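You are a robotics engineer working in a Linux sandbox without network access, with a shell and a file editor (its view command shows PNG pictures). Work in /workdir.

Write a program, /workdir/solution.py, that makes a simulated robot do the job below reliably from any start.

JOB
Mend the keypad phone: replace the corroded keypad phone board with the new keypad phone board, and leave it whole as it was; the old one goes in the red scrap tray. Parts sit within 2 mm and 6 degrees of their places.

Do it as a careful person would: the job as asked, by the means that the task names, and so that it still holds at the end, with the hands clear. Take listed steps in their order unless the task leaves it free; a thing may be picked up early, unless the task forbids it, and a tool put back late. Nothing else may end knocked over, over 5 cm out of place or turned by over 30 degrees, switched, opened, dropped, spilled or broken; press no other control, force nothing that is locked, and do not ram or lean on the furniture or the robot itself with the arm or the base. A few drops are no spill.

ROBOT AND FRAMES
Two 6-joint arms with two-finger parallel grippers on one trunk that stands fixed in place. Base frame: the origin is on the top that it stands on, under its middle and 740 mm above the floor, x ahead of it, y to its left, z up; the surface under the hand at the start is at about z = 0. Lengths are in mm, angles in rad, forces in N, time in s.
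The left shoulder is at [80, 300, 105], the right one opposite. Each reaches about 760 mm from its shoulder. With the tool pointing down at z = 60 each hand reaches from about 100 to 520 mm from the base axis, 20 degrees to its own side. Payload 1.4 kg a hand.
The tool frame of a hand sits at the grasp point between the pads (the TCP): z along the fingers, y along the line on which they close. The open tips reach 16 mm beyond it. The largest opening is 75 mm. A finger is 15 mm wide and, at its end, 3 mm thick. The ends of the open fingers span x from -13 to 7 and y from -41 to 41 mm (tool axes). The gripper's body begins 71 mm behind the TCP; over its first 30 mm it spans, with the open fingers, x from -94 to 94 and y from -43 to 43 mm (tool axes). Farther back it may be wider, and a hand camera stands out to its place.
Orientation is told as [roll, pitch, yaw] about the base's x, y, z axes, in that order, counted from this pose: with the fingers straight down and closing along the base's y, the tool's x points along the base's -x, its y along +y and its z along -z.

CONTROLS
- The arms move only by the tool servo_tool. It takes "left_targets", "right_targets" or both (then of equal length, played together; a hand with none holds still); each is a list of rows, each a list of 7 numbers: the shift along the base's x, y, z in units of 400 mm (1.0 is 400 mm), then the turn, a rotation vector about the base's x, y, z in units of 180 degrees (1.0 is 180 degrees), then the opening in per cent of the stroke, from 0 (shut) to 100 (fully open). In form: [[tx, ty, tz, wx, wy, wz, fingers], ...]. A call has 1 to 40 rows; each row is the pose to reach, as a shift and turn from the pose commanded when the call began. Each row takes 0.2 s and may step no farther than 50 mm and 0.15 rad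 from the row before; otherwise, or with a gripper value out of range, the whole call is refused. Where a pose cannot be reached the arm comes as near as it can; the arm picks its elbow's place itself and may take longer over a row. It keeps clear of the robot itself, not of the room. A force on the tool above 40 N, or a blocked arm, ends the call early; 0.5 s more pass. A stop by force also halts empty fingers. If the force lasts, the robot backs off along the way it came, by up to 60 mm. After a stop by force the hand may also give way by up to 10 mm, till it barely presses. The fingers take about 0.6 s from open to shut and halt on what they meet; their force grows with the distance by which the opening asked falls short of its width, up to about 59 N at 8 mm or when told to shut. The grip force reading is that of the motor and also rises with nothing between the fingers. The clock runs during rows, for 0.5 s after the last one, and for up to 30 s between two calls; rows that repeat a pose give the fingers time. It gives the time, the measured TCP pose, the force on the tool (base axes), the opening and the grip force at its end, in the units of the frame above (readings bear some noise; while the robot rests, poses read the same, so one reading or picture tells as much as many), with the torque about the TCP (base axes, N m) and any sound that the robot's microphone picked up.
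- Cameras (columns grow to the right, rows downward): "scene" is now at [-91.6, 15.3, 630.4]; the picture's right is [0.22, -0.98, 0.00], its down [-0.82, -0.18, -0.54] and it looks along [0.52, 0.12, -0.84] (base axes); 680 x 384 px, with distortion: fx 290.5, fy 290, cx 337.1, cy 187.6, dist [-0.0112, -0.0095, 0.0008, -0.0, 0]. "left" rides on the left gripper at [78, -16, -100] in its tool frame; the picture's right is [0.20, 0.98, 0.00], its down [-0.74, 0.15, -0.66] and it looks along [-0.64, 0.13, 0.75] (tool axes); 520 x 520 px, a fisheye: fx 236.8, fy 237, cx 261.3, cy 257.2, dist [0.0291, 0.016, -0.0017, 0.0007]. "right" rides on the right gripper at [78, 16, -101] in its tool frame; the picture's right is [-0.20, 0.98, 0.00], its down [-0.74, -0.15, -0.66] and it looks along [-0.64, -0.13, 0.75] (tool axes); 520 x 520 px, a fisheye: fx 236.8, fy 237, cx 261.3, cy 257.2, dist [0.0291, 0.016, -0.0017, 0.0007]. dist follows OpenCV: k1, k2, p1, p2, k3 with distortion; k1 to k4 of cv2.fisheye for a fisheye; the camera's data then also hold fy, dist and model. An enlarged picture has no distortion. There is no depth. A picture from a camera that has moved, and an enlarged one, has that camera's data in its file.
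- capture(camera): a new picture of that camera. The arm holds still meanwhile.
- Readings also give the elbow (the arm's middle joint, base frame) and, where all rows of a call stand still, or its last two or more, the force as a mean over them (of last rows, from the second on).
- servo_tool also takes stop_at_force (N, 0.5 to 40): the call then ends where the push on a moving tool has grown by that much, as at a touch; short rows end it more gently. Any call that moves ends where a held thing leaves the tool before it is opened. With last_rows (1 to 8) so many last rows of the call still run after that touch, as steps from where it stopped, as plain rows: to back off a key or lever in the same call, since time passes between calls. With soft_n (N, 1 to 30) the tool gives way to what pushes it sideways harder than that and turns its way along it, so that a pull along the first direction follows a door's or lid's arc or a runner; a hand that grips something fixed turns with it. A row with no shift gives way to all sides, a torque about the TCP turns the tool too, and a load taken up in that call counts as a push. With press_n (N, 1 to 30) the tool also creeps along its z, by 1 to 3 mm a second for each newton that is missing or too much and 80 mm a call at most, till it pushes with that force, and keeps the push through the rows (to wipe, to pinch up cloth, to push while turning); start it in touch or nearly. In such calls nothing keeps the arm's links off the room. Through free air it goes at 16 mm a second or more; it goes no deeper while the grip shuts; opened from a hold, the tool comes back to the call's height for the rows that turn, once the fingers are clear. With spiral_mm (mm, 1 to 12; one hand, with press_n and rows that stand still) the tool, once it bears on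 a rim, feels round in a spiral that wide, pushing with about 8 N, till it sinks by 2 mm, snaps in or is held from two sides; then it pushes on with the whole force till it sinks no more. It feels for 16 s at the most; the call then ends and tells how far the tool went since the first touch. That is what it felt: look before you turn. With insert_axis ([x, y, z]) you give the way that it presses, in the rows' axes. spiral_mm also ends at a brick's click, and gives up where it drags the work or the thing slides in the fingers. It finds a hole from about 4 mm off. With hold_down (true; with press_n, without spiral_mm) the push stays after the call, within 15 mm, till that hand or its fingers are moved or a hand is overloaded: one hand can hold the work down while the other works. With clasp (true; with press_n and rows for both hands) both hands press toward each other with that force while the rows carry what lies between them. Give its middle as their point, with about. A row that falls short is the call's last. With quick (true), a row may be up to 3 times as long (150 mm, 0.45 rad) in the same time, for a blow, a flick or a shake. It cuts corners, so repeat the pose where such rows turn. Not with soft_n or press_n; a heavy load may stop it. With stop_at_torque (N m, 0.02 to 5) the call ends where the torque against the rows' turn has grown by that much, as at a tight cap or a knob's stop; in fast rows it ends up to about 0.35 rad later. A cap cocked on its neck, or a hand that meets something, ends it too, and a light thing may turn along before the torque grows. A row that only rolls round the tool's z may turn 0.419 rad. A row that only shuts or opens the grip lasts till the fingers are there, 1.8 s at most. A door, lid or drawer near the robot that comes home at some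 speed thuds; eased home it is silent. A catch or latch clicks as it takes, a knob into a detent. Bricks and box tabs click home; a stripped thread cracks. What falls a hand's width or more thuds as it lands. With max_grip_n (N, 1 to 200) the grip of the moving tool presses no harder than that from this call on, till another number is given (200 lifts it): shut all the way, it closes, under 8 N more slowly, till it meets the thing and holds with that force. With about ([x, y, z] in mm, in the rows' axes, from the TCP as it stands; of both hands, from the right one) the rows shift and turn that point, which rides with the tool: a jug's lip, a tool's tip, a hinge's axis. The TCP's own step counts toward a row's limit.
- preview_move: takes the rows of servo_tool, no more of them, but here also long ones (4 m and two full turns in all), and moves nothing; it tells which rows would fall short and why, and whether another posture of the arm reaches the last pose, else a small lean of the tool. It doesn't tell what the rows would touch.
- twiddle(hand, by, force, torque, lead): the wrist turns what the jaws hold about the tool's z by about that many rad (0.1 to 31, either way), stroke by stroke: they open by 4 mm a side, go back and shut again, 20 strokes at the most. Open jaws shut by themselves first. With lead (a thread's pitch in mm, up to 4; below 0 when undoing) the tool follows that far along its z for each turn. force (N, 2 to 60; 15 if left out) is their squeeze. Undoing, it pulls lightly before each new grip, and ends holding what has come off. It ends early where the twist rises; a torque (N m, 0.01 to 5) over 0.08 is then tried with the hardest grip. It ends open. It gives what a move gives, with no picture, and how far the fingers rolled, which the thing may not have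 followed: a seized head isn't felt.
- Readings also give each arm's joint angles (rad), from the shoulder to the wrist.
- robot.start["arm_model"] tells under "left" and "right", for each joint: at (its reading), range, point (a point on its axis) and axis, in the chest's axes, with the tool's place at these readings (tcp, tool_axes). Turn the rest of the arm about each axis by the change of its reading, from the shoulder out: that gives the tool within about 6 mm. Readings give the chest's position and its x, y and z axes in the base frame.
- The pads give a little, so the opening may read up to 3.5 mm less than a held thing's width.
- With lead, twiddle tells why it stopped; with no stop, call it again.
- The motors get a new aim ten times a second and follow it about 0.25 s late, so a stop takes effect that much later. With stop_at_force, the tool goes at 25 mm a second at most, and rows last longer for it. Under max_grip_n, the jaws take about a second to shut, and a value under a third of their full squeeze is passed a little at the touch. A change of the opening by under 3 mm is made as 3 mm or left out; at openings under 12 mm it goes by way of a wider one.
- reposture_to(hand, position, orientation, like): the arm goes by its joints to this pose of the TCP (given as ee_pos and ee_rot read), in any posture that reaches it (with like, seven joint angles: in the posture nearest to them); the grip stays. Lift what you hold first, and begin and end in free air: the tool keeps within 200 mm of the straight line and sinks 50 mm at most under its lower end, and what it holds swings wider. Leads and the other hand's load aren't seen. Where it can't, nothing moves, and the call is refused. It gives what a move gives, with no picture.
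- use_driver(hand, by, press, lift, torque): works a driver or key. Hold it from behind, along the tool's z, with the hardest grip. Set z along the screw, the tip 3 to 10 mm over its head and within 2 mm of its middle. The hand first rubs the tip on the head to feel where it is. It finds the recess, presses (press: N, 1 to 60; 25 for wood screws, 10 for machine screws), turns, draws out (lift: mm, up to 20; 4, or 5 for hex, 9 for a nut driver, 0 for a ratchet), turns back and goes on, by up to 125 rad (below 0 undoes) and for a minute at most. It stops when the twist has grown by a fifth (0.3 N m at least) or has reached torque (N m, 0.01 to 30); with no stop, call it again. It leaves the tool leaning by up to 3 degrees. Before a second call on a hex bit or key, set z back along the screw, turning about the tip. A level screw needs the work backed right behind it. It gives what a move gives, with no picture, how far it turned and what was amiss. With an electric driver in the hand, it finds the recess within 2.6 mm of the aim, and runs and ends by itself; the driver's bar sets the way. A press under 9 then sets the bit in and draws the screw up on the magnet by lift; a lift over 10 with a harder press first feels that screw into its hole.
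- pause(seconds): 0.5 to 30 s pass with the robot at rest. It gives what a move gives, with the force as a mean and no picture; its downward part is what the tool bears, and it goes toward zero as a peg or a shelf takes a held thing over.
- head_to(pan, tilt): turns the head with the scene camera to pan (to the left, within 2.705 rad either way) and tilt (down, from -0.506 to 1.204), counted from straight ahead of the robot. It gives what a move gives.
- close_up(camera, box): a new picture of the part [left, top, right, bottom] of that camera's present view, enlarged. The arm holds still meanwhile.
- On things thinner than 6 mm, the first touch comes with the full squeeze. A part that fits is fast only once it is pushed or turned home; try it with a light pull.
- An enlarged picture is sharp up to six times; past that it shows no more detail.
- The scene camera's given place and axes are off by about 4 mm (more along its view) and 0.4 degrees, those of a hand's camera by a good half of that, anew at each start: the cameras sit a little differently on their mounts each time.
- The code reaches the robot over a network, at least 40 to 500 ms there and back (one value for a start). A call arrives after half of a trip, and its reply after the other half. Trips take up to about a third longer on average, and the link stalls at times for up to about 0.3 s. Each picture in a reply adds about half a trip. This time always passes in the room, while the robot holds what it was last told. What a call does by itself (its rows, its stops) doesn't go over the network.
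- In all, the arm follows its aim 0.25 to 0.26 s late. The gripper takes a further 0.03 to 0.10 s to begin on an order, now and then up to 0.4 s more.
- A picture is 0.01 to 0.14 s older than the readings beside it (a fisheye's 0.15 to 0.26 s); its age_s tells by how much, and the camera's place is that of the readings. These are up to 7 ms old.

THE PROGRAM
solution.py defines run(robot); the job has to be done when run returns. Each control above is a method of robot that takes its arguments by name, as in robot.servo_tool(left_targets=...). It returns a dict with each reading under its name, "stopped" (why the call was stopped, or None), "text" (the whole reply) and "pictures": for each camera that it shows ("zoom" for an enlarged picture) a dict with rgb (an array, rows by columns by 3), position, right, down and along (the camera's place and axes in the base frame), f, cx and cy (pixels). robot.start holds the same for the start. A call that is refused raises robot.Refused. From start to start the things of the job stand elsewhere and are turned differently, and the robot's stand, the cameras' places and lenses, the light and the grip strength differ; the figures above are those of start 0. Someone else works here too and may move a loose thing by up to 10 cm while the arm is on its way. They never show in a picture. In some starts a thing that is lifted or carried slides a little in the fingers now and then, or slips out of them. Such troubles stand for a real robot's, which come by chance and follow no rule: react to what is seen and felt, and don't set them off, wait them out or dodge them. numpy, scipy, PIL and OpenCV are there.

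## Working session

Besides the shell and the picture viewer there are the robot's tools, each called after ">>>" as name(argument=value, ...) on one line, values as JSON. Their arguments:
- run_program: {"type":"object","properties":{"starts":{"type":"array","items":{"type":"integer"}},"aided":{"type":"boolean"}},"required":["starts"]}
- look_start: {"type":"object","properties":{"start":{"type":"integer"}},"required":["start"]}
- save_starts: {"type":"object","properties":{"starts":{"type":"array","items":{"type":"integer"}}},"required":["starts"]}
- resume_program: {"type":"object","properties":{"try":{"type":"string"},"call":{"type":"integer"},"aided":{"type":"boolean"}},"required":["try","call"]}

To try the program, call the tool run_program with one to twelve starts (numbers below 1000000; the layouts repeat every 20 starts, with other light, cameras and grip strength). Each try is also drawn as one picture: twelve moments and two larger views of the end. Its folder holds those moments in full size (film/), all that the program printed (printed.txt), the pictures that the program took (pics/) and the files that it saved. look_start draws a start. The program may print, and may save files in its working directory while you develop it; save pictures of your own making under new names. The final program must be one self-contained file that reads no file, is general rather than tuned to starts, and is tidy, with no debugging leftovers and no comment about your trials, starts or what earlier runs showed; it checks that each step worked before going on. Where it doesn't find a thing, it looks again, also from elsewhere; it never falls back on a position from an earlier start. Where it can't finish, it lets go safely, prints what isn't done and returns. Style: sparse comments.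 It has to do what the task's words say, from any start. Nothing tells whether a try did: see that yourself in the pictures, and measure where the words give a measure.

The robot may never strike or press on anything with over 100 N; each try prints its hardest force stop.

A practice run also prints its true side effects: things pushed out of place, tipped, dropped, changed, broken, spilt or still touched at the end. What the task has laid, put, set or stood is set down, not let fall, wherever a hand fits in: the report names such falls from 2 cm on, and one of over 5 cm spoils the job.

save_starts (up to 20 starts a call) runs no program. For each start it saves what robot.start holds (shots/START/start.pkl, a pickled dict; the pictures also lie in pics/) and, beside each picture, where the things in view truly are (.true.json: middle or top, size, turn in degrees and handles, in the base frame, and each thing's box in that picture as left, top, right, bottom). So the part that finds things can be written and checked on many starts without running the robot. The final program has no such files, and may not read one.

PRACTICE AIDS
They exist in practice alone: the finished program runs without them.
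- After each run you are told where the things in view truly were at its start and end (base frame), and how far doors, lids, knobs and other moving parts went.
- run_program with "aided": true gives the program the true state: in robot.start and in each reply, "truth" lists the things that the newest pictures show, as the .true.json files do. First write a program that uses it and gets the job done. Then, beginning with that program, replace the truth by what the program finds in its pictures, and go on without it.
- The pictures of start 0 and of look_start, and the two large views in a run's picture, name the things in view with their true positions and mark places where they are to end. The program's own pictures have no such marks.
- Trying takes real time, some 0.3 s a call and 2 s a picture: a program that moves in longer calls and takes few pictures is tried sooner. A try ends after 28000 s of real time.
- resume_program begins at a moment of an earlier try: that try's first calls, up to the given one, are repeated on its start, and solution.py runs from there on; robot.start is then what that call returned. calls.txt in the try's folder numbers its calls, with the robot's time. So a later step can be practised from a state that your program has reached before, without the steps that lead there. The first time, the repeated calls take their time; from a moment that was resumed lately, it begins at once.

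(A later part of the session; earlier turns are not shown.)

```bash
cd /workdir && cat src/c_hand.py src/d_things.py
```

```text
# ---------------------------------------------------------------- the arm

TIP = 16.0
STIFFNESS = np.array([80, 80, 80, 10, 10, 10.0])
EVEN = np.array([1, 1, 1, 80, 80, 80])


def camera_pose(picture):
    u, _, vt = np.linalg.svd(np.c_[picture['right'], picture['down'], picture['along']])
    return pose(picture['position'], u @ vt)


def finger_outline(opening):
    edges = []
    for side in (-1, 1):
        for a, b in (((4.5, 0, 14.34), (-4.5, 0, 14.34)), ((-6.83, 0, 12.84), (-18.08, 0, 0.34)),
                     ((5.46, 3.01, 12.84), (5.65, 5.09, 0.34)), ((5.46, 0.2, 14.34), (5.46, 2.2, 14.34))):
            edges.append([(x, side * (opening / 2 - 0.22 + y), z) for x, y, z in (a, b)])
    return Shape(edges, spacing=0.5)


def finger_solids(opening):
    corners = np.array([(x, y, 14.4) for x in (5.5, -5.5) for y in (-0.2, 2.8)] +
                       [(x, y, -40) for x in (8, -55) for y in (-0.2, 20)])
    return [(corners + (0, opening / 2, 0)) * (1, side, 1) for side in (-1, 1)]


class Hand:
    """One arm: read is where its motors say the tool is, aim is where it was last sent."""

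    def __init__(self, robot, side):
        self.robot, self.side = robot, side
        self.heard, self.seen = '', {}
        self.note(robot.start)
        self.aim, self.grip = self.read.copy(), 75.0
        self.sag = np.zeros(6)
        self.model = robot.start['arm_model'][side]
        picture = robot.start['pictures'][side]
        self.mount = inv(self.read) @ camera_pose(picture)
        self.lens = (np.array([[picture['f'], 0, picture['cx']], [0, picture['fy'], picture['cy']], [0, 0, 1]]),
                     np.array(picture['dist'], float))

    def note(self, reply):
        def value(name):
            return reply.get(f'{self.side}_{name}')
        self.read = pose(value('ee_pos'), Rotation.from_euler('xyz', value('ee_rot')).as_matrix() @ DOWN)
        self.opening, self.squeeze = value('opening'), value('gripper_force')
        self.force = np.array(value('mean force') or value('wrist_force'))
        self.joints = np.array(value('joint angles'))
        self.heard += str(reply.get('heard', ''))
        self.stopped = reply.get('stopped') or 'out of reach' in reply.get('text', '')

    def play(self, poses, grips=None, **options):
        grips = grips or [self.grip] * len(poses)
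        for first in range(0, len(poses), 40):
            part = list(zip(poses, grips))[first:first + 40]
            rows = [[*map(float, gap(T, self.aim) / np.repeat([400, math.pi], 3)),
                     float(np.clip(grip / 0.75, 0, 100))] for T, grip in part]
            self.note(self.robot.servo_tool(**{self.side + '_targets': rows}, **options))
            self.aim, self.grip = part[-1]
            if self.stopped:
                self.aim = self.read.copy()
                break

    def path(self, goal, pace=25.0, start=None):
        start = self.aim if start is None else start
        step = gap(goal, start)
        n = max(1, math.ceil(norm(step[:3]) / pace), math.ceil(norm(step[3:]) / 0.1))
        return [moved(start, step * (k + 1) / n) for k in range(n)]

    def go(self, goal, pace=25.0, rest=1, **options):
        self.play(self.path(goal, pace) + [goal] * rest, **options)

    def travel(self, goal, level):
        """Goes to the goal with the fingertips no lower than level on the way."""
        up, over = (lifted(T, max(0, level - apply(T, (0, 0, TIP))[2])) for T in (self.aim, goal))
        self.play(self.path(up, 12) + self.path(over, start=up) + self.path(goal, 12, over) + [goal])

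    def jaws(self, opening, rest=3, **options):
        self.play([self.aim] * rest, [opening] * rest, **options)

    def kinematics(self, joints):
        """The tool's pose (but for a fixed offset) and the Jacobian at these joint angles."""
        T, hinges = pose((0, 0, 105)), []
        for axis, point, at, now in zip(*(self.model[k] for k in ('axis', 'point', 'at')), joints):
            if norm(axis) > 0:
                axis = np.array(axis) / norm(axis)
                hinges.append((T[:3, :3] @ axis, apply(T, point)))
                R = rot(axis * (now - at))
                T = T @ pose(point - R @ point, R)
        T = T @ pose(self.model['tcp'], np.transpose(self.model['tool_axes']))
        return T, np.array([np.r_[np.cross(axis, T[:3, 3] - point), axis] for axis, point in hinges]).T

    def reaches(self, goal, margin=0.04):
        joints = self.joints.copy()
        for _ in range(25):
            T, J = self.kinematics(joints)
            miss = gap(goal, T)
            if max(abs(miss) * EVEN) < 0.2:
                low, high = np.transpose(self.model['range'])
                return np.minimum(joints - low, high - joints)[high > low].min() > margin
            step = np.linalg.lstsq(J, miss, rcond=None)[0]
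            joints += np.insert(step * min(1, 0.3 / abs(step).max()), 2, 0)
        return False

    def leaning(self, goal, axis=None):
        """The goal, with the tool leaned outward about its tips as far as the reach needs."""
        tips = apply(goal, (0, 0, TIP))
        outward = np.cross(tips - self.model['point'][0], (0, 0, 1))
        axis = outward / norm(outward) if axis is None else axis * np.sign(axis @ outward)
        for angle in np.radians(np.arange(0, 50, 2)):
            T = pose(tips, rot(axis * angle) @ goal[:3, :3]) @ pose((0, 0, -TIP))
            if self.reaches(T):
                return T
        raise Trouble(f'the {self.side} arm cannot reach {tips.round()}')

    def bent(self, aim, force, point=(0, 0, TIP)):
        """The aim at which the soft joints exert this force at a point of the tool."""
        T, J = self.kinematics(self.joints)
        torque = J.T @ np.r_[force, np.cross(T[:3, :3] @ point, force)] / 1000
        return moved(aim, gap(self.kinematics(self.joints + np.insert(torque / STIFFNESS, 2, 0))[0], T))

    def shake(self, goal, size=1.0, n=14):
        """A fading swing of all joints, which takes the friction out of where they stop."""
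        swing = self.kinematics(self.joints)[1] @ np.array([7, 8, 8, 10, 10, 10]) * 1e-3 * size
        return [moved(goal, swing * (1 - k / n) * (-1) ** k) for k in range(n)] + [goal]

    def settle(self, goal, within=0.5, tries=5):
        """Brings the reading to the goal, making up for sag and friction."""
        sag = self.sag
        for k in range(tries):
            aim = moved(goal, sag)
            self.play(self.path(aim)[:-1] + self.shake(aim))
            miss = gap(goal, self.read)
            sag = self.sag = sag + miss * (0.9 if k == 0 else 0.5)
            if self.stopped or max(abs(miss) * EVEN) < within:
                break

    def in_camera(self, T):
        return inv(self.read @ self.mount) @ T

    def shoot(self, points):
        """An enlarged picture of these points, given in the camera's frame."""
        uv = points[:, :2] / points[:, 2:]
        middle, half = (uv.max(0) + uv.min(0)) / 2, np.ptp(uv, axis=0).max() / 2

        def excess(b):
            c = cv2.fisheye.undistortPoints(np.array([[b[:2], b[2:], b[[0, 3]], b[[2, 1]]]]), *self.lens)[0]
            return np.r_[c.min(0) - middle + half, c.max(0) - middle - half]

        at = cv2.fisheye.distortPoints(middle[None, None], *self.lens)[0, 0]
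        window = least_squares(excess, np.r_[at - 10, at + 10]).x.clip(0, 519)
        shot = Shot(self.robot.close_up(camera=self.side, box=window.tolist())['pictures']['zoom'])
        for finger in finger_solids(self.opening):
            shot.block(apply(inv(self.mount), finger))
        return shot

    def calibrate(self):
        """Finds the camera's true place on the gripper from the open fingers' outline."""
        shot = self.shoot(apply(inv(self.mount), box(-12, 12, -48, 48, -4, 18)))
        shot.blocked[:] = 0
        fit = search_shape(shot, finger_outline(self.opening), inv(self.mount), (2.5, 3, 0, 0),
                           tries=80, enough=0.93, slack=(5, 5, 5, 0.002, 0.002, 0.002))
        if fit.share > 0.85:
            self.mount = inv(fit.T)
        return fit.share > 0.85


# ---------------------------------------------------------------- the things
# Phone parts are described as they sit in the clamp: x runs from the label to the lens,
# and z counts from the table, with the mat's top at MAT.

MAT, PLATE, SEAT, GUIDES = 4.0, 18.0, 22.2, 31.0


class Thing:
    """Edges and colour pattern of a thing, and the box that it fills."""

    def __init__(self, name, shape, pattern, size, bottom, top, outline=None):
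        self.name, self.shape, self.pattern, self.outline = name, shape, pattern, outline
        self.half, self.bottom, self.top = np.array(size) / 2, bottom, top

    def body(self, margin=0.0):
        x, y = self.half + margin
        return box(-x, x, -y, y, self.bottom, self.top)


class Part(Thing):
    """A thing that is gripped across its width, with the fingertips at height bite."""

    def __init__(self, name, shape, pattern, size, top, bite, force):
        super().__init__(name, shape, pattern, size, SEAT, top)
        self.width, self.bite, self.force = size[1], bite, force


def ring(x, y, rim=8):
    return [(-x - rim, -x, -y, y), (x, x + rim, -y, y),
            (-x - rim, x + rim, -y - rim, -y), (-x - rim, x + rim, y, y + rim)]


def patch(tone, x, y):
    """A rectangle of one colour that ends at its border."""
    return [(tone, 1, [(-x, x, -y, y)]), (tone, -1, ring(x, y))]


def make_clamp():
    edges = rectangle(-75, 75, -50, 50, 17.83, 8) + rectangle(-71.53, -66.52, -30.03, 30.03, PLATE)
    solids, tops = [box(-74, 74, -49, 49, MAT, 17.9)], []
    profile = [(7.03, PLATE), (7.03, GUIDES), (2.47, GUIDES), (0, 28), (0, PLATE)]
    for mirror in ((1, 1, 1), (1, -1, 1), (-1, 1, 1), (-1, -1, 1)):
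        end = np.array([[(54.33 + d, y, z) for d, z in profile] for y in (10.78, 30.84)]) * mirror
        side = np.array([[(x, 23.8 + d, z) for d, z in profile] for x in (41.3, 54.36)]) * mirror
        for a, b in (end, side):
            edges += [(a[i], b[i]) for i in range(3)] + [(a[i - 1], a[i]) for i in range(4)]
            edges.append((b[1], b[2]))
            solids.append(np.r_[a, b])
            low, high = solids[-1].min(0), solids[-1].max(0)
            tops.append((low[0], high[0], low[1], high[1]))
        edges += [(end[1, 0], end[1, 1]), (end[1, 0], end[1, 4])]
    pattern = [('orange', 1.5, tops), ('orange', -1.5, [(-75, 75, -50, 50)])]
    return Thing('phone clamp', Shape(edges, solids), pattern, (150, 100), MAT, 28.0)


def make_board(name):
    strip = (-46, -40, -12.7, 12.7)
    edges = slab(-50, 50, -21.5, 21.5, SEAT, 23.4, 2.5) + rectangle(*strip, 23.4)
    edges += slab(-23.2, -9.2, -8, 8, 23.4, 24.4, 1) + slab(18, 40, -13, 13, 23.4, 25.6, 1)
    pattern = patch('green', 50, 21.5) + [('gold', 0.3, [strip])]
    return Part(name, Shape(edges), pattern, (100, 43), 23.4, bite=SEAT - 1.6, force=25)


def make_back():
    edges = rectangle(-54, 54, -23.5, 23.5, 32.97, 4) + circle(42, 0, 33.1, 4.46)
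    edges += [((x, -7, 33.2), (x, 7, 33.2)) for x in (17.75, 28.03)]
    return Part('back of the phone', Shape(edges), patch('blue', 54, 23.5), (108, 47), 33.0,
                bite=SEAT + 1.8, force=55)


def make_tray():
    shape = Shape(slab(-70, 70, -45, 45, 21, 23.3, 9), spacing=2.0)
    return Thing('scrap tray', shape, patch('red', 70, 45), (140, 90), MAT, 24.0, outline='red')
```

```bash
cd /workdir && cat src/e_job.py; cat dev/hook.py; cat dev/mk.sh
```

```text
# ---------------------------------------------------------------- the job

BENCH_MIDDLE, BENCH_HALF = (330, 100), (220, 460)
PARK = {'left': pose((380, 330, 110), DOWN), 'right': pose((300, -400, 150), DOWN)}


def tool(x, z):
    """The tool upright over a part's axis, with its fingertips at height z."""
    return pose((x, 0, z + TIP), DOWN)


def levelled(T):
    return flat(*T[:3, 3], yaw_of(T))


def offset(T):
    """How far a pose is from the origin: sideways, upward, and in degrees."""
    middle = apply(T, (0, 0, SEAT))
    return norm(middle[:2]), middle[2] - SEAT, math.degrees(norm(rotvec(T)))


class Repair:
    def __init__(self, robot):
        self.robot = robot
        self.left, self.right = Hand(robot, 'left'), Hand(robot, 'right')
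        self.clamp, self.back, self.tray = make_clamp(), make_back(), make_tray()
        self.old, self.new = make_board('corroded board'), make_board('new board')
        self.mapped, self.shift = {}, np.zeros(3)
        self.held, self.in_hand = None, None
        self.stack = self.back.top

    # ---- finding things

    def overview(self):
        picture = self.robot.capture(camera='scene')['pictures']['scene']
        low, high = np.subtract(BENCH_MIDDLE, BENCH_HALF), np.add(BENCH_MIDDLE, BENCH_HALF)
        shot, camera = Shot(picture), camera_pose(picture)
        uv = shot.project(apply(inv(camera), box(low[0], high[0], low[1], high[1], 0, 30)))
        window = np.r_[uv.min(0).clip(0, None), np.minimum(uv.max(0), shot.size - 1)]
        picture = self.robot.close_up(camera='scene', box=window.tolist())['pictures']['zoom']
        return Shot(picture), camera_pose(picture)

    def sight(self, thing, shot, camera, middle, half, z):
        """A thing's level pose by its colours, or None."""
        yaws = np.radians(np.arange(-180, 180, 5) if isinstance(thing, Part) else np.arange(-90, 90, 5))
        view = TopView(shot, camera, middle, half, z + thing.top)
        twin = {self.old: self.new, self.new: self.old}.get(thing)
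        for score, x, y, yaw in view.matches(thing.pattern, yaws, norm(thing.half) + 12):
            if twin in self.left.seen and norm(self.left.seen[twin][:2, 3] - (x, y)) < 35:
                continue
            return flat(x, y, z, yaw) if score > 0.3 else None

    def survey(self, *things):
        """Looks for things with the head's camera, and returns those that it doesn't find."""
        shot, camera = self.overview()
        missing = []
        for thing in things:
            z = MAT + 5 - thing.bottom if isinstance(thing, Part) else 0.0
            T = self.sight(thing, shot, camera, BENCH_MIDDLE, BENCH_HALF, z)
            if T is None:
                missing.append(thing)
            else:
                self.mapped[thing], self.left.seen[thing] = T, pose(self.shift) @ T
        return missing

    def glance(self, hand, thing, around):
        """Looks for a thing in the hand camera's wide view, around a pose."""
        shot = Shot(self.robot.capture(camera=hand.side)['pictures'][hand.side])
        T = self.sight(thing, shot, hand.read @ hand.mount, around[:2, 3], (180, 180), around[2, 3])
        if T is not None:
            hand.seen[thing] = T
        return T is not None

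    def measure(self, hand, *things, rough=False):
        """Fits things in one enlarged picture, from where they were last seen."""
        held = self.held if hand is self.left else None
        if held:
            self.check_grip()
            hand.seen[held] = hand.read @ self.in_hand
        shot = hand.shoot(np.vstack([apply(hand.in_camera(hand.seen[thing]), thing.body(14 if rough else 3))
                                     for thing in things]))
        for thing in sorted(things, key=lambda thing: thing is not held):
            T, in_front = hand.seen[thing], []
            if thing is self.clamp:
                in_front.append(box(-53.8, 53.8, -23.3, 23.3, PLATE, self.stack))
            if held and thing is not held:
                in_front.append(apply(inv(T) @ hand.seen[held], held.body(1.5)))
            view = shot.reduced(thing.outline) if thing.outline else shot
            plans = [(T, (1.2, 2, 0.02, 0.015), 25), (T, (4, 8, 0.08, 0.06), 150)]
            if rough and thing is not held:
                plans = plans[1:] + [(T @ flat(0, 0, 0, math.pi), *plans[1][1:])] * isinstance(thing, Part)
            fits = []
            for start, doubt, tries in plans:
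                fits.append(search_shape(view, thing.shape, hand.in_camera(start), doubt, tries,
                                         others=[faces_of(solid) for solid in in_front]))
                if not rough and fits[-1].share > 0.8:
                    break
            fit = max(fits, key=lambda fit: fit.count)
            if fit.share < (0.75 if isinstance(thing, Part) else 0.6) or fit.count < 60:
                raise Setback(f'the {thing.name} is not where it was')
            hand.seen[thing] = hand.read @ hand.mount @ fit.T
            if thing is held:
                self.in_hand = hand.mount @ fit.T

    def floor(self):
        """The table's height in the left arm's readings."""
        return self.left.seen[self.clamp][2, 3] if self.clamp in self.left.seen else 0.0

    def move_to(self, goal):
        """Takes the left hand across the bench; what it holds stays low."""
        self.left.travel(goal, self.floor() + (GUIDES + 14 if self.held else 65))
        self.check_grip()

    def hover(self, T, shift=(0, 0, 0)):
        height = self.floor() + (GUIDES + 16 if self.held else 68)
        yaw = float(np.clip(wrap(yaw_of(T)), -1.0, 1.0))
        self.move_to(self.left.leaning(flat(*T[:2, 3], height, yaw) @ flat(*shift[:2], 0, shift[2]) @ tool(0, 0)))

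    def search(self, thing):
        """Looks all over the bench: from the head with the arm aside, then with the hand's camera."""
        if not self.survey(thing):
            return
        if not self.held:
            self.move_to(PARK['left'])
            if not self.survey(thing):
                return
        for y in (420, 240, 60, -100):
            T = flat(320, y, self.floor() + MAT - thing.bottom)
            self.hover(T)
            if self.glance(self.left, thing, T):
                return
        raise Trouble(f'the {thing.name} is nowhere to be seen')

    def find(self, thing):
        """Brings the left hand over a thing, wherever it has got to, and measures it."""
        hand = self.left
        shifts = [(0, 0, 0), (0, 0, 0), (15, 20, 0.3), (15, -20, -0.3), (-20, 0, 0)]
        for attempt, shift in enumerate(2 * shifts):
            if thing not in hand.seen or attempt == len(shifts):
                self.search(thing)
            before = hand.seen[thing]
            self.hover(before, shift)
            if not self.glance(hand, thing, before):
                del hand.seen[thing]
            elif norm(hand.seen[thing][:2, 3] - before[:2, 3]) < 35:
                try:
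                    return self.measure(hand, thing, rough=True)
                except Setback:
                    self.check_grip()
        raise Trouble(f'the {thing.name} cannot be made out')

    def free_spot(self):
        """A clear place on the mat for the back, near the clamp."""
        view = TopView(*self.overview(), BENCH_MIDDLE, BENCH_HALF, MAT)
        free = cv2.medianBlur((view.tones['mat'] > 0.5).astype(np.uint8), 5)
        for thing, T in self.left.seen.items():
            if thing in (self.clamp, self.tray, self.new):
                corners = (apply(T, thing.body())[:, :2] - self.shift[:2] - view.corner) / view.CELL
                cv2.fillConvexPoly(free, cv2.convexHull(corners.astype(np.int32)), 0)
        room = cv2.distanceTransform(np.pad(free, 1), cv2.DIST_L2, 5)[1:-1, 1:-1] * view.CELL
        clamp, options = self.left.seen[self.clamp], []
        for yaw in (-0.6, -0.3, 0.0, 0.3, 0.6):
            cover = view.stamp([(-54, 54, -24, 24), (-30, 15, -40, 40)], yaw, 70) > 0
            clearance = cv2.erode(room, cover.astype(np.uint8))
            for j, i in np.argwhere(clearance[::4, ::4] > 10) * 4:
                place = view.corner + view.CELL * np.array([i, j]) + self.shift[:2]
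                cost = norm(place - clamp[:2, 3]) - 10 * min(clearance[j, i], 32) + 30 * abs(yaw)
                options.append((cost, *place, yaw))
        for _, x, y, yaw in sorted(options):
            T = pose((x, y, self.floor()), clamp[:3, :3] @ rot((0, 0, yaw - yaw_of(clamp))))
            if norm(T[:2, 3] - self.left.model['point'][0][:2]) > 200 and self.left.reaches(T @ tool(0, 70), 0.1):
                return lifted(T, MAT - SEAT)
        raise Trouble('there is no room on the mat')

    # ---- handling parts

    def check_grip(self):
        if self.held and abs(self.left.opening - self.held.width + 0.5) > 4:
            part, self.held = self.held, None
            self.left.seen[part] = lifted(levelled(self.left.read @ self.in_hand), 0)
            self.left.seen[part][2, 3] = self.floor() + MAT + 6 - SEAT
            raise Setback(f'the {part.name} slipped out of the fingers')

    def grasp(self, part, x=0.0, *nearby):
        hand = self.left
        hand.grip = part.width + 9
        for z, within in ((part.top + 14, 1.5), (part.top + 4, 0.8), *[(part.bite, 0.5)] * 3):
            hand.settle(hand.seen[part] @ tool(x, z), within)
            self.measure(hand, part, *nearby)
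            miss = gap(hand.seen[part] @ tool(x, part.bite), hand.read)
            if abs(miss[2]) < 0.6 and max(abs(miss) * EVEN) < 1.5:
                break
        hand.jaws(0, rest=8, max_grip_n=part.force)
        self.held, self.in_hand = part, inv(hand.read) @ hand.seen[part]
        self.check_grip()

    def raise_by(self, height, pace=3):
        self.left.go(lifted(self.left.aim, height), pace)
        self.check_grip()

    def release(self, room=9):
        part, self.held = self.held, None
        self.left.seen[part] = self.left.read @ self.in_hand
        self.left.jaws(part.width + room, rest=5)
        self.raise_by(28, pace=5)

    def set_down(self, goal, room=9):
        """Lowers the held part toward a pose of the tool until it bears, and lets it go."""
        hand = self.left
        hand.settle(lifted(goal, 14), 2.0)
        lag = hand.read[2, 3] - hand.aim[2, 3]
        for _ in range(10):
            self.raise_by(-4, pace=2)
            if hand.read[2, 3] - hand.aim[2, 3] > lag + 5:
                break
        self.release(room)

    def place_of(self, part):
        """A part's pose relative to its place in the clamp, as last seen."""
        return inv(self.left.seen[self.clamp]) @ self.left.seen[part]

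    def is_home(self, part):
        aside, above, degrees = offset(self.place_of(part))
        return aside < 1.0 and abs(above) < 0.9 and degrees < 1.2

    def line_up(self, height, within):
        """Holds the part straight over its place in the clamp."""
        hand = self.left
        for _ in range(5):
            hand.settle(hand.seen[self.clamp] @ flat(0, 0, height) @ inv(self.in_hand), within)
            self.measure(hand, self.clamp, self.held)
            aside, above, degrees = offset(flat(0, 0, -height) @ self.place_of(self.held))
            if max(aside, abs(above) / 2, degrees) < within:
                return

    def sink(self, depth):
        """Goes down with a slight wiggle, so that chamfers and pins can guide the part."""
        hand = self.left
        hand.play([moved(hand.aim, np.r_[0.6 * (-1) ** k, 0.6 * (-1) ** (k // 2), -k, 0, 0, 0])
                   for k in range(1, round(depth) + 1)])
        self.check_grip()

    def press(self, force):
        hand, touch = self.left, self.left.aim
        hand.play([hand.bent(touch, (0, 0, -f)) for f in np.linspace(4, force, 8)])
        if not hand.stopped:
            hand.play(hand.path(touch, 10) + hand.shake(touch, 0.7, 8))

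    def put_back_on(self):
        """Sets what the left hand holds by the cover into the clamp, and snaps it home."""
        self.line_up(19, 1.5)
        self.line_up(12.5, 0.6)
        self.sink(14)
        self.left.heard = ''
        self.press(28)
        self.stack = self.back.top
        self.release()

    # ---- opening the phone

    def brace_pose(self, y, z):
        """The right tool slanting in from the side, with its tips at (y, z) beside the notch."""
        clamp = self.right.seen[self.clamp]
        tips = apply(clamp, (4, y, z))
        away = tips - self.right.model['point'][0]
        swivel = 0.3 * wrap(math.atan2(away[1], away[0]) - math.pi / 2 - yaw_of(clamp))
        axes = clamp[:3, :3] @ rot((0, 0, swivel)) @ rot((math.pi / 4, 0, 0)) @ DOWN
        return pose(tips, axes) @ pose((0, 0, -TIP))

    def brace(self):
        """Sets the right fingertips on the clamp's plate, in the notch of the front shell."""
        hand = self.right
        hand.seen[self.clamp] = levelled(self.left.seen[self.clamp])
        hand.seen[self.clamp][2, 3] = 0
        hand.grip = 75
        hand.travel(self.brace_pose(-50, 85), 90)
        if not self.glance(hand, self.clamp, hand.seen[self.clamp]):
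            raise Setback('the right hand does not see the clamp')
        hand.go(self.brace_pose(-50, 70))
        self.measure(hand, self.clamp, rough=True)
        hand.grip = 0
        for y, z, within in ((-42, 45, 2.0), (-35, 26, 1.0), (-30, 21, 0.8)):
            hand.settle(self.brace_pose(y, z), within)
            self.measure(hand, self.clamp)
        touch = moved(hand.aim, gap(self.brace_pose(-23.5, 18.5), hand.read))
        hand.play(hand.path(touch, 2) + hand.shake(touch, 0.5, 8))
        return touch

    def bear_on(self, touch, inward, down):
        axes = self.right.seen[self.clamp][:3, :3]
        self.right.go(self.right.bent(touch, axes @ (0, inward, -down)), pace=3)

    def unbrace(self):
        hand = self.right
        if self.clamp in hand.seen:
            if norm(hand.aim[:3, 3] - hand.seen[self.clamp][:3, 3]) < 70:
                hand.go(self.brace_pose(-45, 34), pace=4)
            hand.travel(PARK['right'], 80)

    def pull_back_off(self, touch):
        """Pulls on the frame, with the shell held down, until something lets go."""
        hand, start, level = self.left, self.left.aim, self.left.read[2, 3]
        self.bear_on(touch, 7, 9)
        hand.heard = ''
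        for height in range(9, 58, 3):
            if height in (27, 39):
                self.bear_on(touch, 8, 6 + height / 4)
            hand.go(lifted(start, height))
            self.check_grip()
            if 'pop' in hand.heard or hand.stopped or hand.read[2, 3] > level + 8:
                break
        if 'pop' not in hand.heard:
            hand.go(start, pace=4)
            raise Setback('the frame does not let go')

    def board_shows(self):
        """Whether the old board lies open in the clamp, judged past the end of the held back."""
        hand = self.left
        self.stack = self.old.top
        self.measure(hand, self.clamp, self.back)
        hand.go(hand.seen[self.clamp] @ flat(0, 0, 20) @ inv(self.in_hand), pace=5)
        hand.go(hand.seen[self.clamp] @ flat(22, 0, 20) @ inv(self.in_hand), pace=8)
        self.measure(hand, self.clamp, self.back)
        T = hand.in_camera(hand.seen[self.clamp])
        view = TopView(hand.shoot(apply(T, box(-75, 10, -50, 50, PLATE, GUIDES))), inv(T), (-38, 0), (36, 48), self.old.top)
        return view.tones['green'][14:34, 12:24].mean() + view.tones['gold'][14:34, 12:24].mean() > 0.3

    def open_phone(self):
        self.find(self.clamp)
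        shift = self.left.seen[self.clamp][:3, 3] - self.mapped.get(self.clamp, pose())[:3, 3]
        if norm(shift) < 30:
            self.shift = shift
        self.move_to(pose((-20, 80, 0)) @ self.left.aim)
        touch = self.brace()
        self.find(self.clamp)
        self.left.seen[self.back] = self.left.seen[self.clamp]
        self.grasp(self.back, -17, self.clamp)
        self.pull_back_off(touch)
        self.unbrace()
        if not self.board_shows():
            self.put_back_on()
            raise Setback('the frame stayed on the shell')

    def lay_back_aside(self):
        spot = self.free_spot()
        self.move_to(lifted(spot @ inv(self.in_hand), 30))
        self.measure(self.left, self.back)
        self.set_down(spot @ inv(self.in_hand))
        self.measure(self.left, self.back)

    # ---- the boards

    def scrap_old_board(self):
        hand, board = self.left, self.old
        if board not in hand.seen:
            hand.seen[board] = hand.seen[self.clamp]
        self.find(board)
        self.grasp(board)
        self.raise_by(14)
        self.measure(hand, board)
        self.find(self.tray)
        for height in (22, 0):
            tray = hand.seen[self.tray]
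            goal = hand.leaning(tray @ flat(0, 0, 10 - SEAT + 24) @ inv(self.in_hand), tray[:3, 0])
            if height:
                hand.settle(goal, 2.0)
                self.measure(hand, self.tray, board)
        lean = math.acos(min(1, (goal @ self.in_hand)[:3, 2] @ tray[:3, 2]))
        self.set_down(lifted(goal, -24 + 21.5 * math.sin(lean)), room=7)
        hand.seen[board] = hand.seen[self.tray] @ flat(0, 0, 8 - SEAT)
        self.measure(hand, self.tray, board)
        corners = apply(inv(hand.seen[self.tray]) @ hand.seen[board], board.body())
        if (abs(corners[:, :2]) > self.tray.half).any() or corners[:, 2].mean() > 18:
            raise Setback('the corroded board is not inside the tray')

    def fit_new_board(self):
        hand, board = self.left, self.new
        self.find(board)
        self.grasp(board)
        self.raise_by(14)
        self.measure(hand, board)
        self.find(self.clamp)
        self.line_up(14, 1.2)
        self.line_up(5, 0.4)
        self.sink(9)
        self.measure(hand, self.clamp, board)
        self.release()
        self.measure(hand, self.clamp, board)
        if not self.is_home(board):
            raise Setback('the new board is not on its pins')

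    def close_phone(self):
        hand = self.left
        self.find(self.back)
        self.grasp(self.back)
        self.raise_by(14)
        self.measure(hand, self.back)
        self.find(self.clamp)
        self.put_back_on()
        self.measure(hand, self.clamp, self.back)
        if not self.is_home(self.back) or 'snap' not in hand.heard:
            raise Setback('the back has not snapped home')

    # ---- the whole

    def recover(self):
        """Gets both hands empty and clear after a setback."""
        self.unbrace()
        if self.held:
            self.set_down(lifted(self.left.read, -14))
        self.left.jaws(max(self.left.opening, 56))
        self.left.go(lifted(self.left.aim, max(0, self.floor() + 70 - self.left.aim[2, 3])), pace=6)

    def attempt(self, step, tries):
        for left in reversed(range(tries)):
            try:
                return step()
            except Setback as setback:
                print(f'{setback}' + ('; trying again' if left else ''))
                self.recover()
                if not left:
                    raise

    def run(self):
        self.left.calibrate()
        self.right.calibrate()
        self.survey(self.clamp, self.new, self.tray)
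        self.attempt(self.open_phone, 6)
        self.attempt(self.lay_back_aside, 1)
        self.attempt(self.scrap_old_board, 3)
        self.attempt(self.fit_new_board, 3)
        self.attempt(self.close_phone, 3)
        self.move_to(PARK['left'])


def run(robot):
    Repair(robot).run()


np.set_printoptions(precision=2, suppress=True, linewidth=200)
import pickle, traceback
LOG=[]; OUT=open('trace.txt','w'); STATE=dict(n=0,t=0,truth={})
def T_(*a): print(f"[{STATE['n']} {STATE['t']:.0f}s]",*a,file=OUT,flush=True)
def deg(T): return np.r_[apply(T,(0,0,SEAT))-(0,0,SEAT),np.degrees(rotvec(T))]
class Spy:
    def __init__(s,r): s.r=r; s.start=r.start; s.Refused=r.Refused
    def __getattr__(s,name):
        f=getattr(s.r,name)
        def g(**k):
            r=f(**k); STATE['n']+=1; STATE['t']=r.get('time_s',STATE['t'])
            if r.get('stopped'): T_('STOPPED',r['stopped']); print('STOP',STATE['n'],r['stopped'][:90])
            if r.get('heard'): T_('HEARD',r['heard'])
            for key in r:
                if 'out of reach' in key: T_('REACH',r[key]); print('REACH',STATE['n'],r[key][:90])
            for p in r.get('pictures',{}).values(): STATE['pic']=p
            for x in r.get('truth',[]):
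                if 'centre' in x:
                    v=(*x['centre'],x['yaw'],x['tilt'])
                    if x['name'] in STATE['truth'] and name!='servo_tool' and np.abs(np.subtract(v,STATE['truth'][x['name']])).max()>2.5: T_('   truth',x['name'],v)
                    if x['name'] not in STATE['truth'] or np.abs(np.subtract(v,STATE['truth'][x['name']])).max()>2.5: STATE['truth'][x['name']]=v
            return r
        return g
def wrapm(cls,name,after=None,enter=False):
    f=getattr(cls,name)
    def g(s,*a,**k):
        names=[getattr(x,'name',getattr(x,'side',x if np.isscalar(x) else '')) for x in a]
        if enter: T_('>',name,*names)
        try: r=f(s,*a,**k)
        except Trouble as e:
            T_('!',name,*names,e); raise
        if after: after(s,r,*a,**k)
        return r
    setattr(cls,name,g)
_search=search_shape; FITS=[]
def search_shape(shot,shape,T,doubt,*a,**k):
    f=_search(shot,shape,T,doubt,*a,**k); FITS.append(f'{f.share:.2f}/{f.count}')
    LOG.append(dict(n=STATE['n'],pic=STATE['pic'],T0=T,T=f.T,share=f.share,size=len(shape.points),others=k.get('others',()),blocked=np.packbits(shot.blocked))); return f
def m_after(s,r,hand,*things,**k):
    t=things[0]; rel=inv(hand.seen[t])@hand.read
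    x=f" rel {deg(inv(hand.seen[t])@hand.seen[things[1]])}" if len(things)>1 else ''
    h=f" inhand {deg(tool(0,s.held.bite)@s.in_hand)}" if s.held in things else ''
    T_('  m',hand.side[0],[t.name[:5] for t in things],*FITS,'tip',apply(rel,(0,0,16)),np.degrees(rotvec(rel[:3,:3]@DOWN)).round(1),x,h,'f',hand.force.round(1),'op',hand.opening); FITS.clear()
wrapm(Repair,'measure',m_after)
wrapm(Repair,'glance',lambda s,r,hand,t,a:T_('  glance',hand.side,t.name,r,hand.seen[t][:3,3] if r else '',round(math.degrees(yaw_of(hand.seen[t]))) if r else '',STATE.get('sc')))
wrapm(Repair,'survey',lambda s,r,*t:T_('survey',[(x.name,s.mapped[x][:2,3],round(math.degrees(yaw_of(s.mapped[x])))) for x in t if x in s.mapped],'missing',[x.name for x in r]))
wrapm(TopView,'matches',lambda s,r,*a:STATE.update(sc=[round(x[0],2) for x in r]))
wrapm(Hand,'calibrate',lambda s,r:(T_('calib',s.side,r,*FITS,s.mount[:3,3]),FITS.clear()))
wrapm(Repair,'bear_on',lambda s,r,*a:T_('  bear',a[1:],apply(inv(s.right.seen[s.clamp])@s.right.read,(0,0,16)),s.right.seen[s.clamp][:3,:3].T@s.right.force))
wrapm(Repair,'board_shows',lambda s,r:T_('shows',r))
wrapm(Repair,'free_spot',lambda s,r:T_('spot',r[:3,3],math.degrees(yaw_of(r))))
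wrapm(Repair,'press',lambda s,r,f:T_('pressed',s.left.heard))
wrapm(Repair,'raise_by',lambda s,r,*a,**k:T_('  raise',a,(s.left.aim-s.left.read)[:3,3],s.left.force))
for _n in ('open_phone','lay_back_aside','scrap_old_board','fit_new_board','close_phone','find','grasp','line_up','set_down','release','brace','pull_back_off','put_back_on','recover','search'): wrapm(Repair,_n,enter=True)
_go=Hand.go
def go(s,goal,*a,**k):
    _go(s,goal,*a,**k)
    if s.side=='left' and traceback.extract_stack()[-2].name=='pull_back_off': T_('  pull',round(s.aim[2,3]-s.read[2,3],1),round(s.read[2,3],1),s.force.round(1)); STATE['pull']=STATE.get('pull',[])[-1:]+[round(-float(s.force[2]),1)]
Hand.go=go
wrapm(Repair,'pull_back_off',lambda s,r,*a:print('pull',STATE['pull'][0],end='; '))
_run=run
def run(robot):
    try: _run(Spy(robot))
    except Exception: traceback.print_exc(file=OUT); print('CRASH',traceback.format_exc()[-400:])
    finally: OUT.close(); pickle.dump(LOG,open('log.pkl','wb'))
cat src/a_geom.py src/b_vision.py src/c_hand.py src/d_things.py src/e_job.py > solution.py
for f in "$@"; do cat dev/$f.py >> solution.py; done
python3 -m py_compile solution.py
```

```bash
cd /workdir && ls runs | tail -5 && ls runs/022_start15 && head -80 runs/022_start15/trace.txt && head -40 runs/022_start15/calls.txt
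```

```text
019_start15
020_start0
020_start15
021_start0
022_start15
calls.txt
film
film.png
log.pkl
pics
printed.txt
solution.py
trace.txt
[1 0s] calib left True 0.98/157 [  81.4   -13.72 -101.85]
[2 0s] calib right True 0.97/156 [ 74.2   14.89 -96.97]
[4 0s] survey [('phone clamp', array([368.,  72.]), 50), ('new board', array([342., 214.]), 0), ('scrap tray', array([ 326., -224.]), 0)] missing []
[4 0s] > open_phone
[4 0s] > find phone clamp
[6 6s]   glance left phone clamp True [362.  70.   0.] 50 [0.93, 0.38, 0.35]
[7 6s]   m l ['phone'] 0.96/650 tip [ 6.15 -3.5  66.59] [ 1.  -1.1 -1.2]   f [-3.1  2.2 -1.2] op 75.0
[8 9s] > brace
[10 13s]   glance right phone clamp True [365.49  90.     0.  ] 55 [0.76, 0.42, 0.4]
[12 15s]   m r ['phone'] 0.69/474 tip [ 28.64 -54.17  43.28] [ 39.7 -14.8 -24.6]   f [-5.6 -1.5 -1.6] op 75.0
[18 38s] ! measure right phone clamp the phone clamp is not where it was
[18 38s] ! brace the phone clamp is not where it was
[18 38s] ! open_phone the phone clamp is not where it was
[18 38s] > recover
[21 51s] > open_phone
[21 51s] > find phone clamp
[23 53s]   glance left phone clamp True [361.49  68.     1.81] 50 [0.98, 0.38, 0.35]
[24 53s]   m l ['phone'] 0.39/249 0.40/253 0.96/639 tip [-0.41 -0.57 68.3 ] [ 1.1 -1.1 -0.4]   f [-1.8  1.4 -0.6] op 75.0
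[25 56s] > brace
[27 62s]   glance right phone clamp True [367.45  89.19   0.  ] 50 [0.63, 0.45, 0.31]
[29 64s]   m r ['phone'] 0.93/495 tip [ 52.7  -68.22  79.36] [ 46.4 -22.7 -25. ]   f [-3.2 -1.2 -0.2] op 74.8
[31 68s]   m r ['phone'] 0.98/613 tip [  7.13 -42.54  43.06] [ 43.9 -11.  -26.2]   f [0.2 0.8 0. ] op 0.0
[37 88s]   m r ['phone'] 0.95/574 tip [  5.52 -36.68  25.89] [ 44.1 -11.3 -26.8]   f [-0.9 -0.6  0.7] op 0.0
[41 99s]   m r ['phone'] 0.97/562 tip [  4.69 -30.54  20.5 ] [ 43.7 -11.1 -26.5]   f [1.1 0.9 0. ] op 0.0
[42 103s] > find phone clamp
[44 105s]   glance left phone clamp True [361.45  69.19   2.31] 50 [1.01, 0.39, 0.35]
[45 105s]   m l ['phone'] 0.93/623 tip [-1.23 -0.64 69.02] [ 1.2 -1.1 -0.3]   f [-3.   2.3 -1.2] op 75.0
[45 105s] > grasp back of the phone -17 phone clamp
[47 110s]   m l ['back ', 'phone'] 1.00/214 0.97/542 tip [-18.93   1.04  46.66] [0.4 0.4 0. ]  rel [-0.08 -0.01  0.1   0.01  0.16  0.03]  f [ 0.5 -0.1  0.4] op 55.9
[52 125s]   m l ['back ', 'phone'] 1.00/214 0.97/552 tip [-17.7   -0.02  37.15] [-0. -0.  0.]  rel [-0.07  0.    0.09  0.05  0.13  0.02]  f [ 2.  -1.8  0.1] op 55.9
[58 144s]   m l ['back ', 'phone'] 1.00/214 0.97/527 tip [-17.67   1.12  23.28] [ 0.2 -0.1 -0. ]  rel [-0.01  0.    0.07  0.02 -0.   -0.01]  f [-1.6  1.8 -0.7] op 55.9
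[61 152s]   m l ['back ', 'phone'] 1.00/214 0.98/532 tip [-17.88   0.51  24.07] [ 0.1  0.1 -0.1]  rel [-0.04  0.    0.08  0.01  0.03 -0.01]  f [ 0.8  1.  -0.6] op 55.9
[62 156s] > pull_back_off 
[63 158s] REACH row 9 (row 9: the arm would meet the other arm; short by 3.0 mm and 0.017 rad)
[63 158s]   bear (7, 9) [  3.64 -22.69  18.48] [ 2.2  -4.72  4.68]
[64 159s]   pull 9.5 42.9 [-1.9  1.5 -5.2]
[65 160s]   pull 12.6 42.8 [-1.5  0.9 -6.2]
[66 161s]   pull 15.3 43.1 [-2.7  1.3 -7.6]
[67 162s]   pull 18.1 43.3 [ -4.    2.4 -10.9]
[68 164s]   pull 20.9 43.5 [ -3.9   1.3 -12.8]
[69 165s]   pull 23.2 44.2 [ -2.5   1.5 -12.1]
[70 172s] HEARD pop
[70 172s]   bear (8, 12.75) [ -1.18 -14.55  12.93] [  4.87 -11.2   19.  ]
[71 174s]   pull 25.1 45.3 [ -2.8   1.  -11.1]
[72 175s]   pull 27.8 45.6 [ -3.9   1.7 -14.5]
[73 176s] HEARD pop
[73 176s]   pull 7.3 69.1 [-2.1  0.5 -2.5]
[74 177s] REACH row 1 (row 1: the arm would meet the other arm; short by 7.0 mm and 0.0 rad)
[75 177s]   m l ['phone', 'back '] 1.00/144 0.95/392 tip [-17.41  -5.32  50.56] [-0.4 -0.1 -0.1]  rel [ 0.38 -5.32 26.56 -0.46  0.04 -0.05]  inhand [17.8   0.05 -0.02 -0.07  0.11  0.05] f [-2.1  0.5 -2.5] op 46.4
[78 181s]   m l ['phone', 'back '] 1.00/144 0.94/426 tip [ 1.51  0.84 42.11] [ 0.5  0.2 -0.1]  rel [19.3   0.85 17.99  0.33  0.32 -0.09]  inhand [17.8   0.04 -0.04 -0.15  0.07  0.04] f [-1.8  0.1  0. ] op 46.4
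[79 181s] shows True
[79 181s] > lay_back_aside
[81 181s] spot [271.45 -52.81 -15.64] -17.206682118202846
[82 184s] REACH row 4 (row 4: the arm would meet the other arm; short by 7.0 mm and 0.052 rad)
[83 184s]   m l ['back '] 0.99/149 tip [-17.77  -0.02  23.95] [-0.1 -0.1 -0.2]   inhand [17.76  0.07  0.    0.06  0.14  0.16] f [-1.3  0.7 -0.9] op 46.4
[83 184s] > set_down 
[84 185s] REACH row 1 (row 1: the arm would meet the other arm; short by 13.0 mm and 0.087 rad)
[85 186s]   raise (-4,) [-1.1  1.3 -3.1] [ 0.8 -0.1  0.6]
[86 188s]   raise (-4,) [-0.5  0.6 -1.8] [-0.6  0.8 -0.6]
[87 189s]   raise (-4,) [-0.8  0.8 -2. ] [0.7 0.5 0.1]
[88 190s]   raise (-4,) [-0.5  0.8 -5.3] [ 0.1 -0.1  2.1]
[88 190s] > release 9
[90 193s] REACH row 2 (row 2: the arm would meet the other arm; short by 7.0 mm and 0.0 rad)
[90 193s]   raise (28,) [0. 0. 0.] [-0.3 -0.6  0.9]
[91 193s]   m l ['back '] 0.90/193 tip [-16.72   0.1   25.02] [ 0.6 -1.7 -0.4]   f [-0.3 -0.6  0.9] op 56.4
[91 193s] > scrap_old_board
[91 193s] > find corroded board
[92 195s] REACH row 1 (row 1: the arm would meet the other arm; short by 11.0 mm and 0.0 rad)
[93 195s]   glance left corroded board False   [0.28, 0.28, 0.28]
[93 195s] > search corroded board
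[95 195s] survey [] missing ['corroded board']
[96 197s] REACH row 1 (row 1: the arm would meet the other arm; short by 11.0 mm and 0.0 rad)
[98 197s] survey [] missing ['corroded board']
[99 200s] REACH row 1 (row 1: the arm would meet the other arm; short by 11.0 mm and 0.0 rad)
[100 200s]   glance left corroded board True [448.   568.   -15.64] -30 [0.3, 0.3, 0.28]
[101 201s] REACH row 1 (row 1: the arm would meet the other arm; short by 11.0 mm and 0.0 rad)
[102 201s]   glance left corroded board True [446.   560.   -15.64] -35 [0.3, 0.3, 0.3]
[103 201s] ! measure left corroded board the corroded board is not where it was
[104 207s] REACH row 1 (row 1: the arm would meet the other arm; short by 11.0 mm and 0.0 rad)
[105 207s]   glance left corroded board True [454.   572.   -15.64] -15 [0.3, 0.3, 0.3]
1 0.1 s close_up
2 0.5 s close_up
3 0.9 s capture
4 1.1 s close_up
5 5.9 s servo_tool
6 6.1 s capture
7 6.5 s close_up
8 8.9 s servo_tool
9 13.1 s servo_tool
10 13.3 s capture
11 14.8 s servo_tool
12 15.0 s close_up
13 23.3 s servo_tool
14 27.4 s servo_tool
15 31.1 s servo_tool
16 34.8 s servo_tool
17 38.5 s servo_tool
18 38.7 s close_up
19 48.8 s servo_tool
20 50.2 s servo_tool
21 51.3 s servo_tool
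22 53.4 s servo_tool
23 53.6 s capture
24 54.0 s close_up
25 56.4 s servo_tool
26 62.0 s servo_tool
27 62.2 s capture
28 63.7 s servo_tool
29 63.9 s close_up
30 68.3 s servo_tool
31 68.5 s close_up
32 72.7 s servo_tool
33 76.4 s servo_tool
34 80.1 s servo_tool
35 83.8 s servo_tool
36 87.5 s servo_tool
37 87.7 s close_up
38 91.8 s servo_tool
39 95.4 s servo_tool
40 99.1 s servo_tool
```

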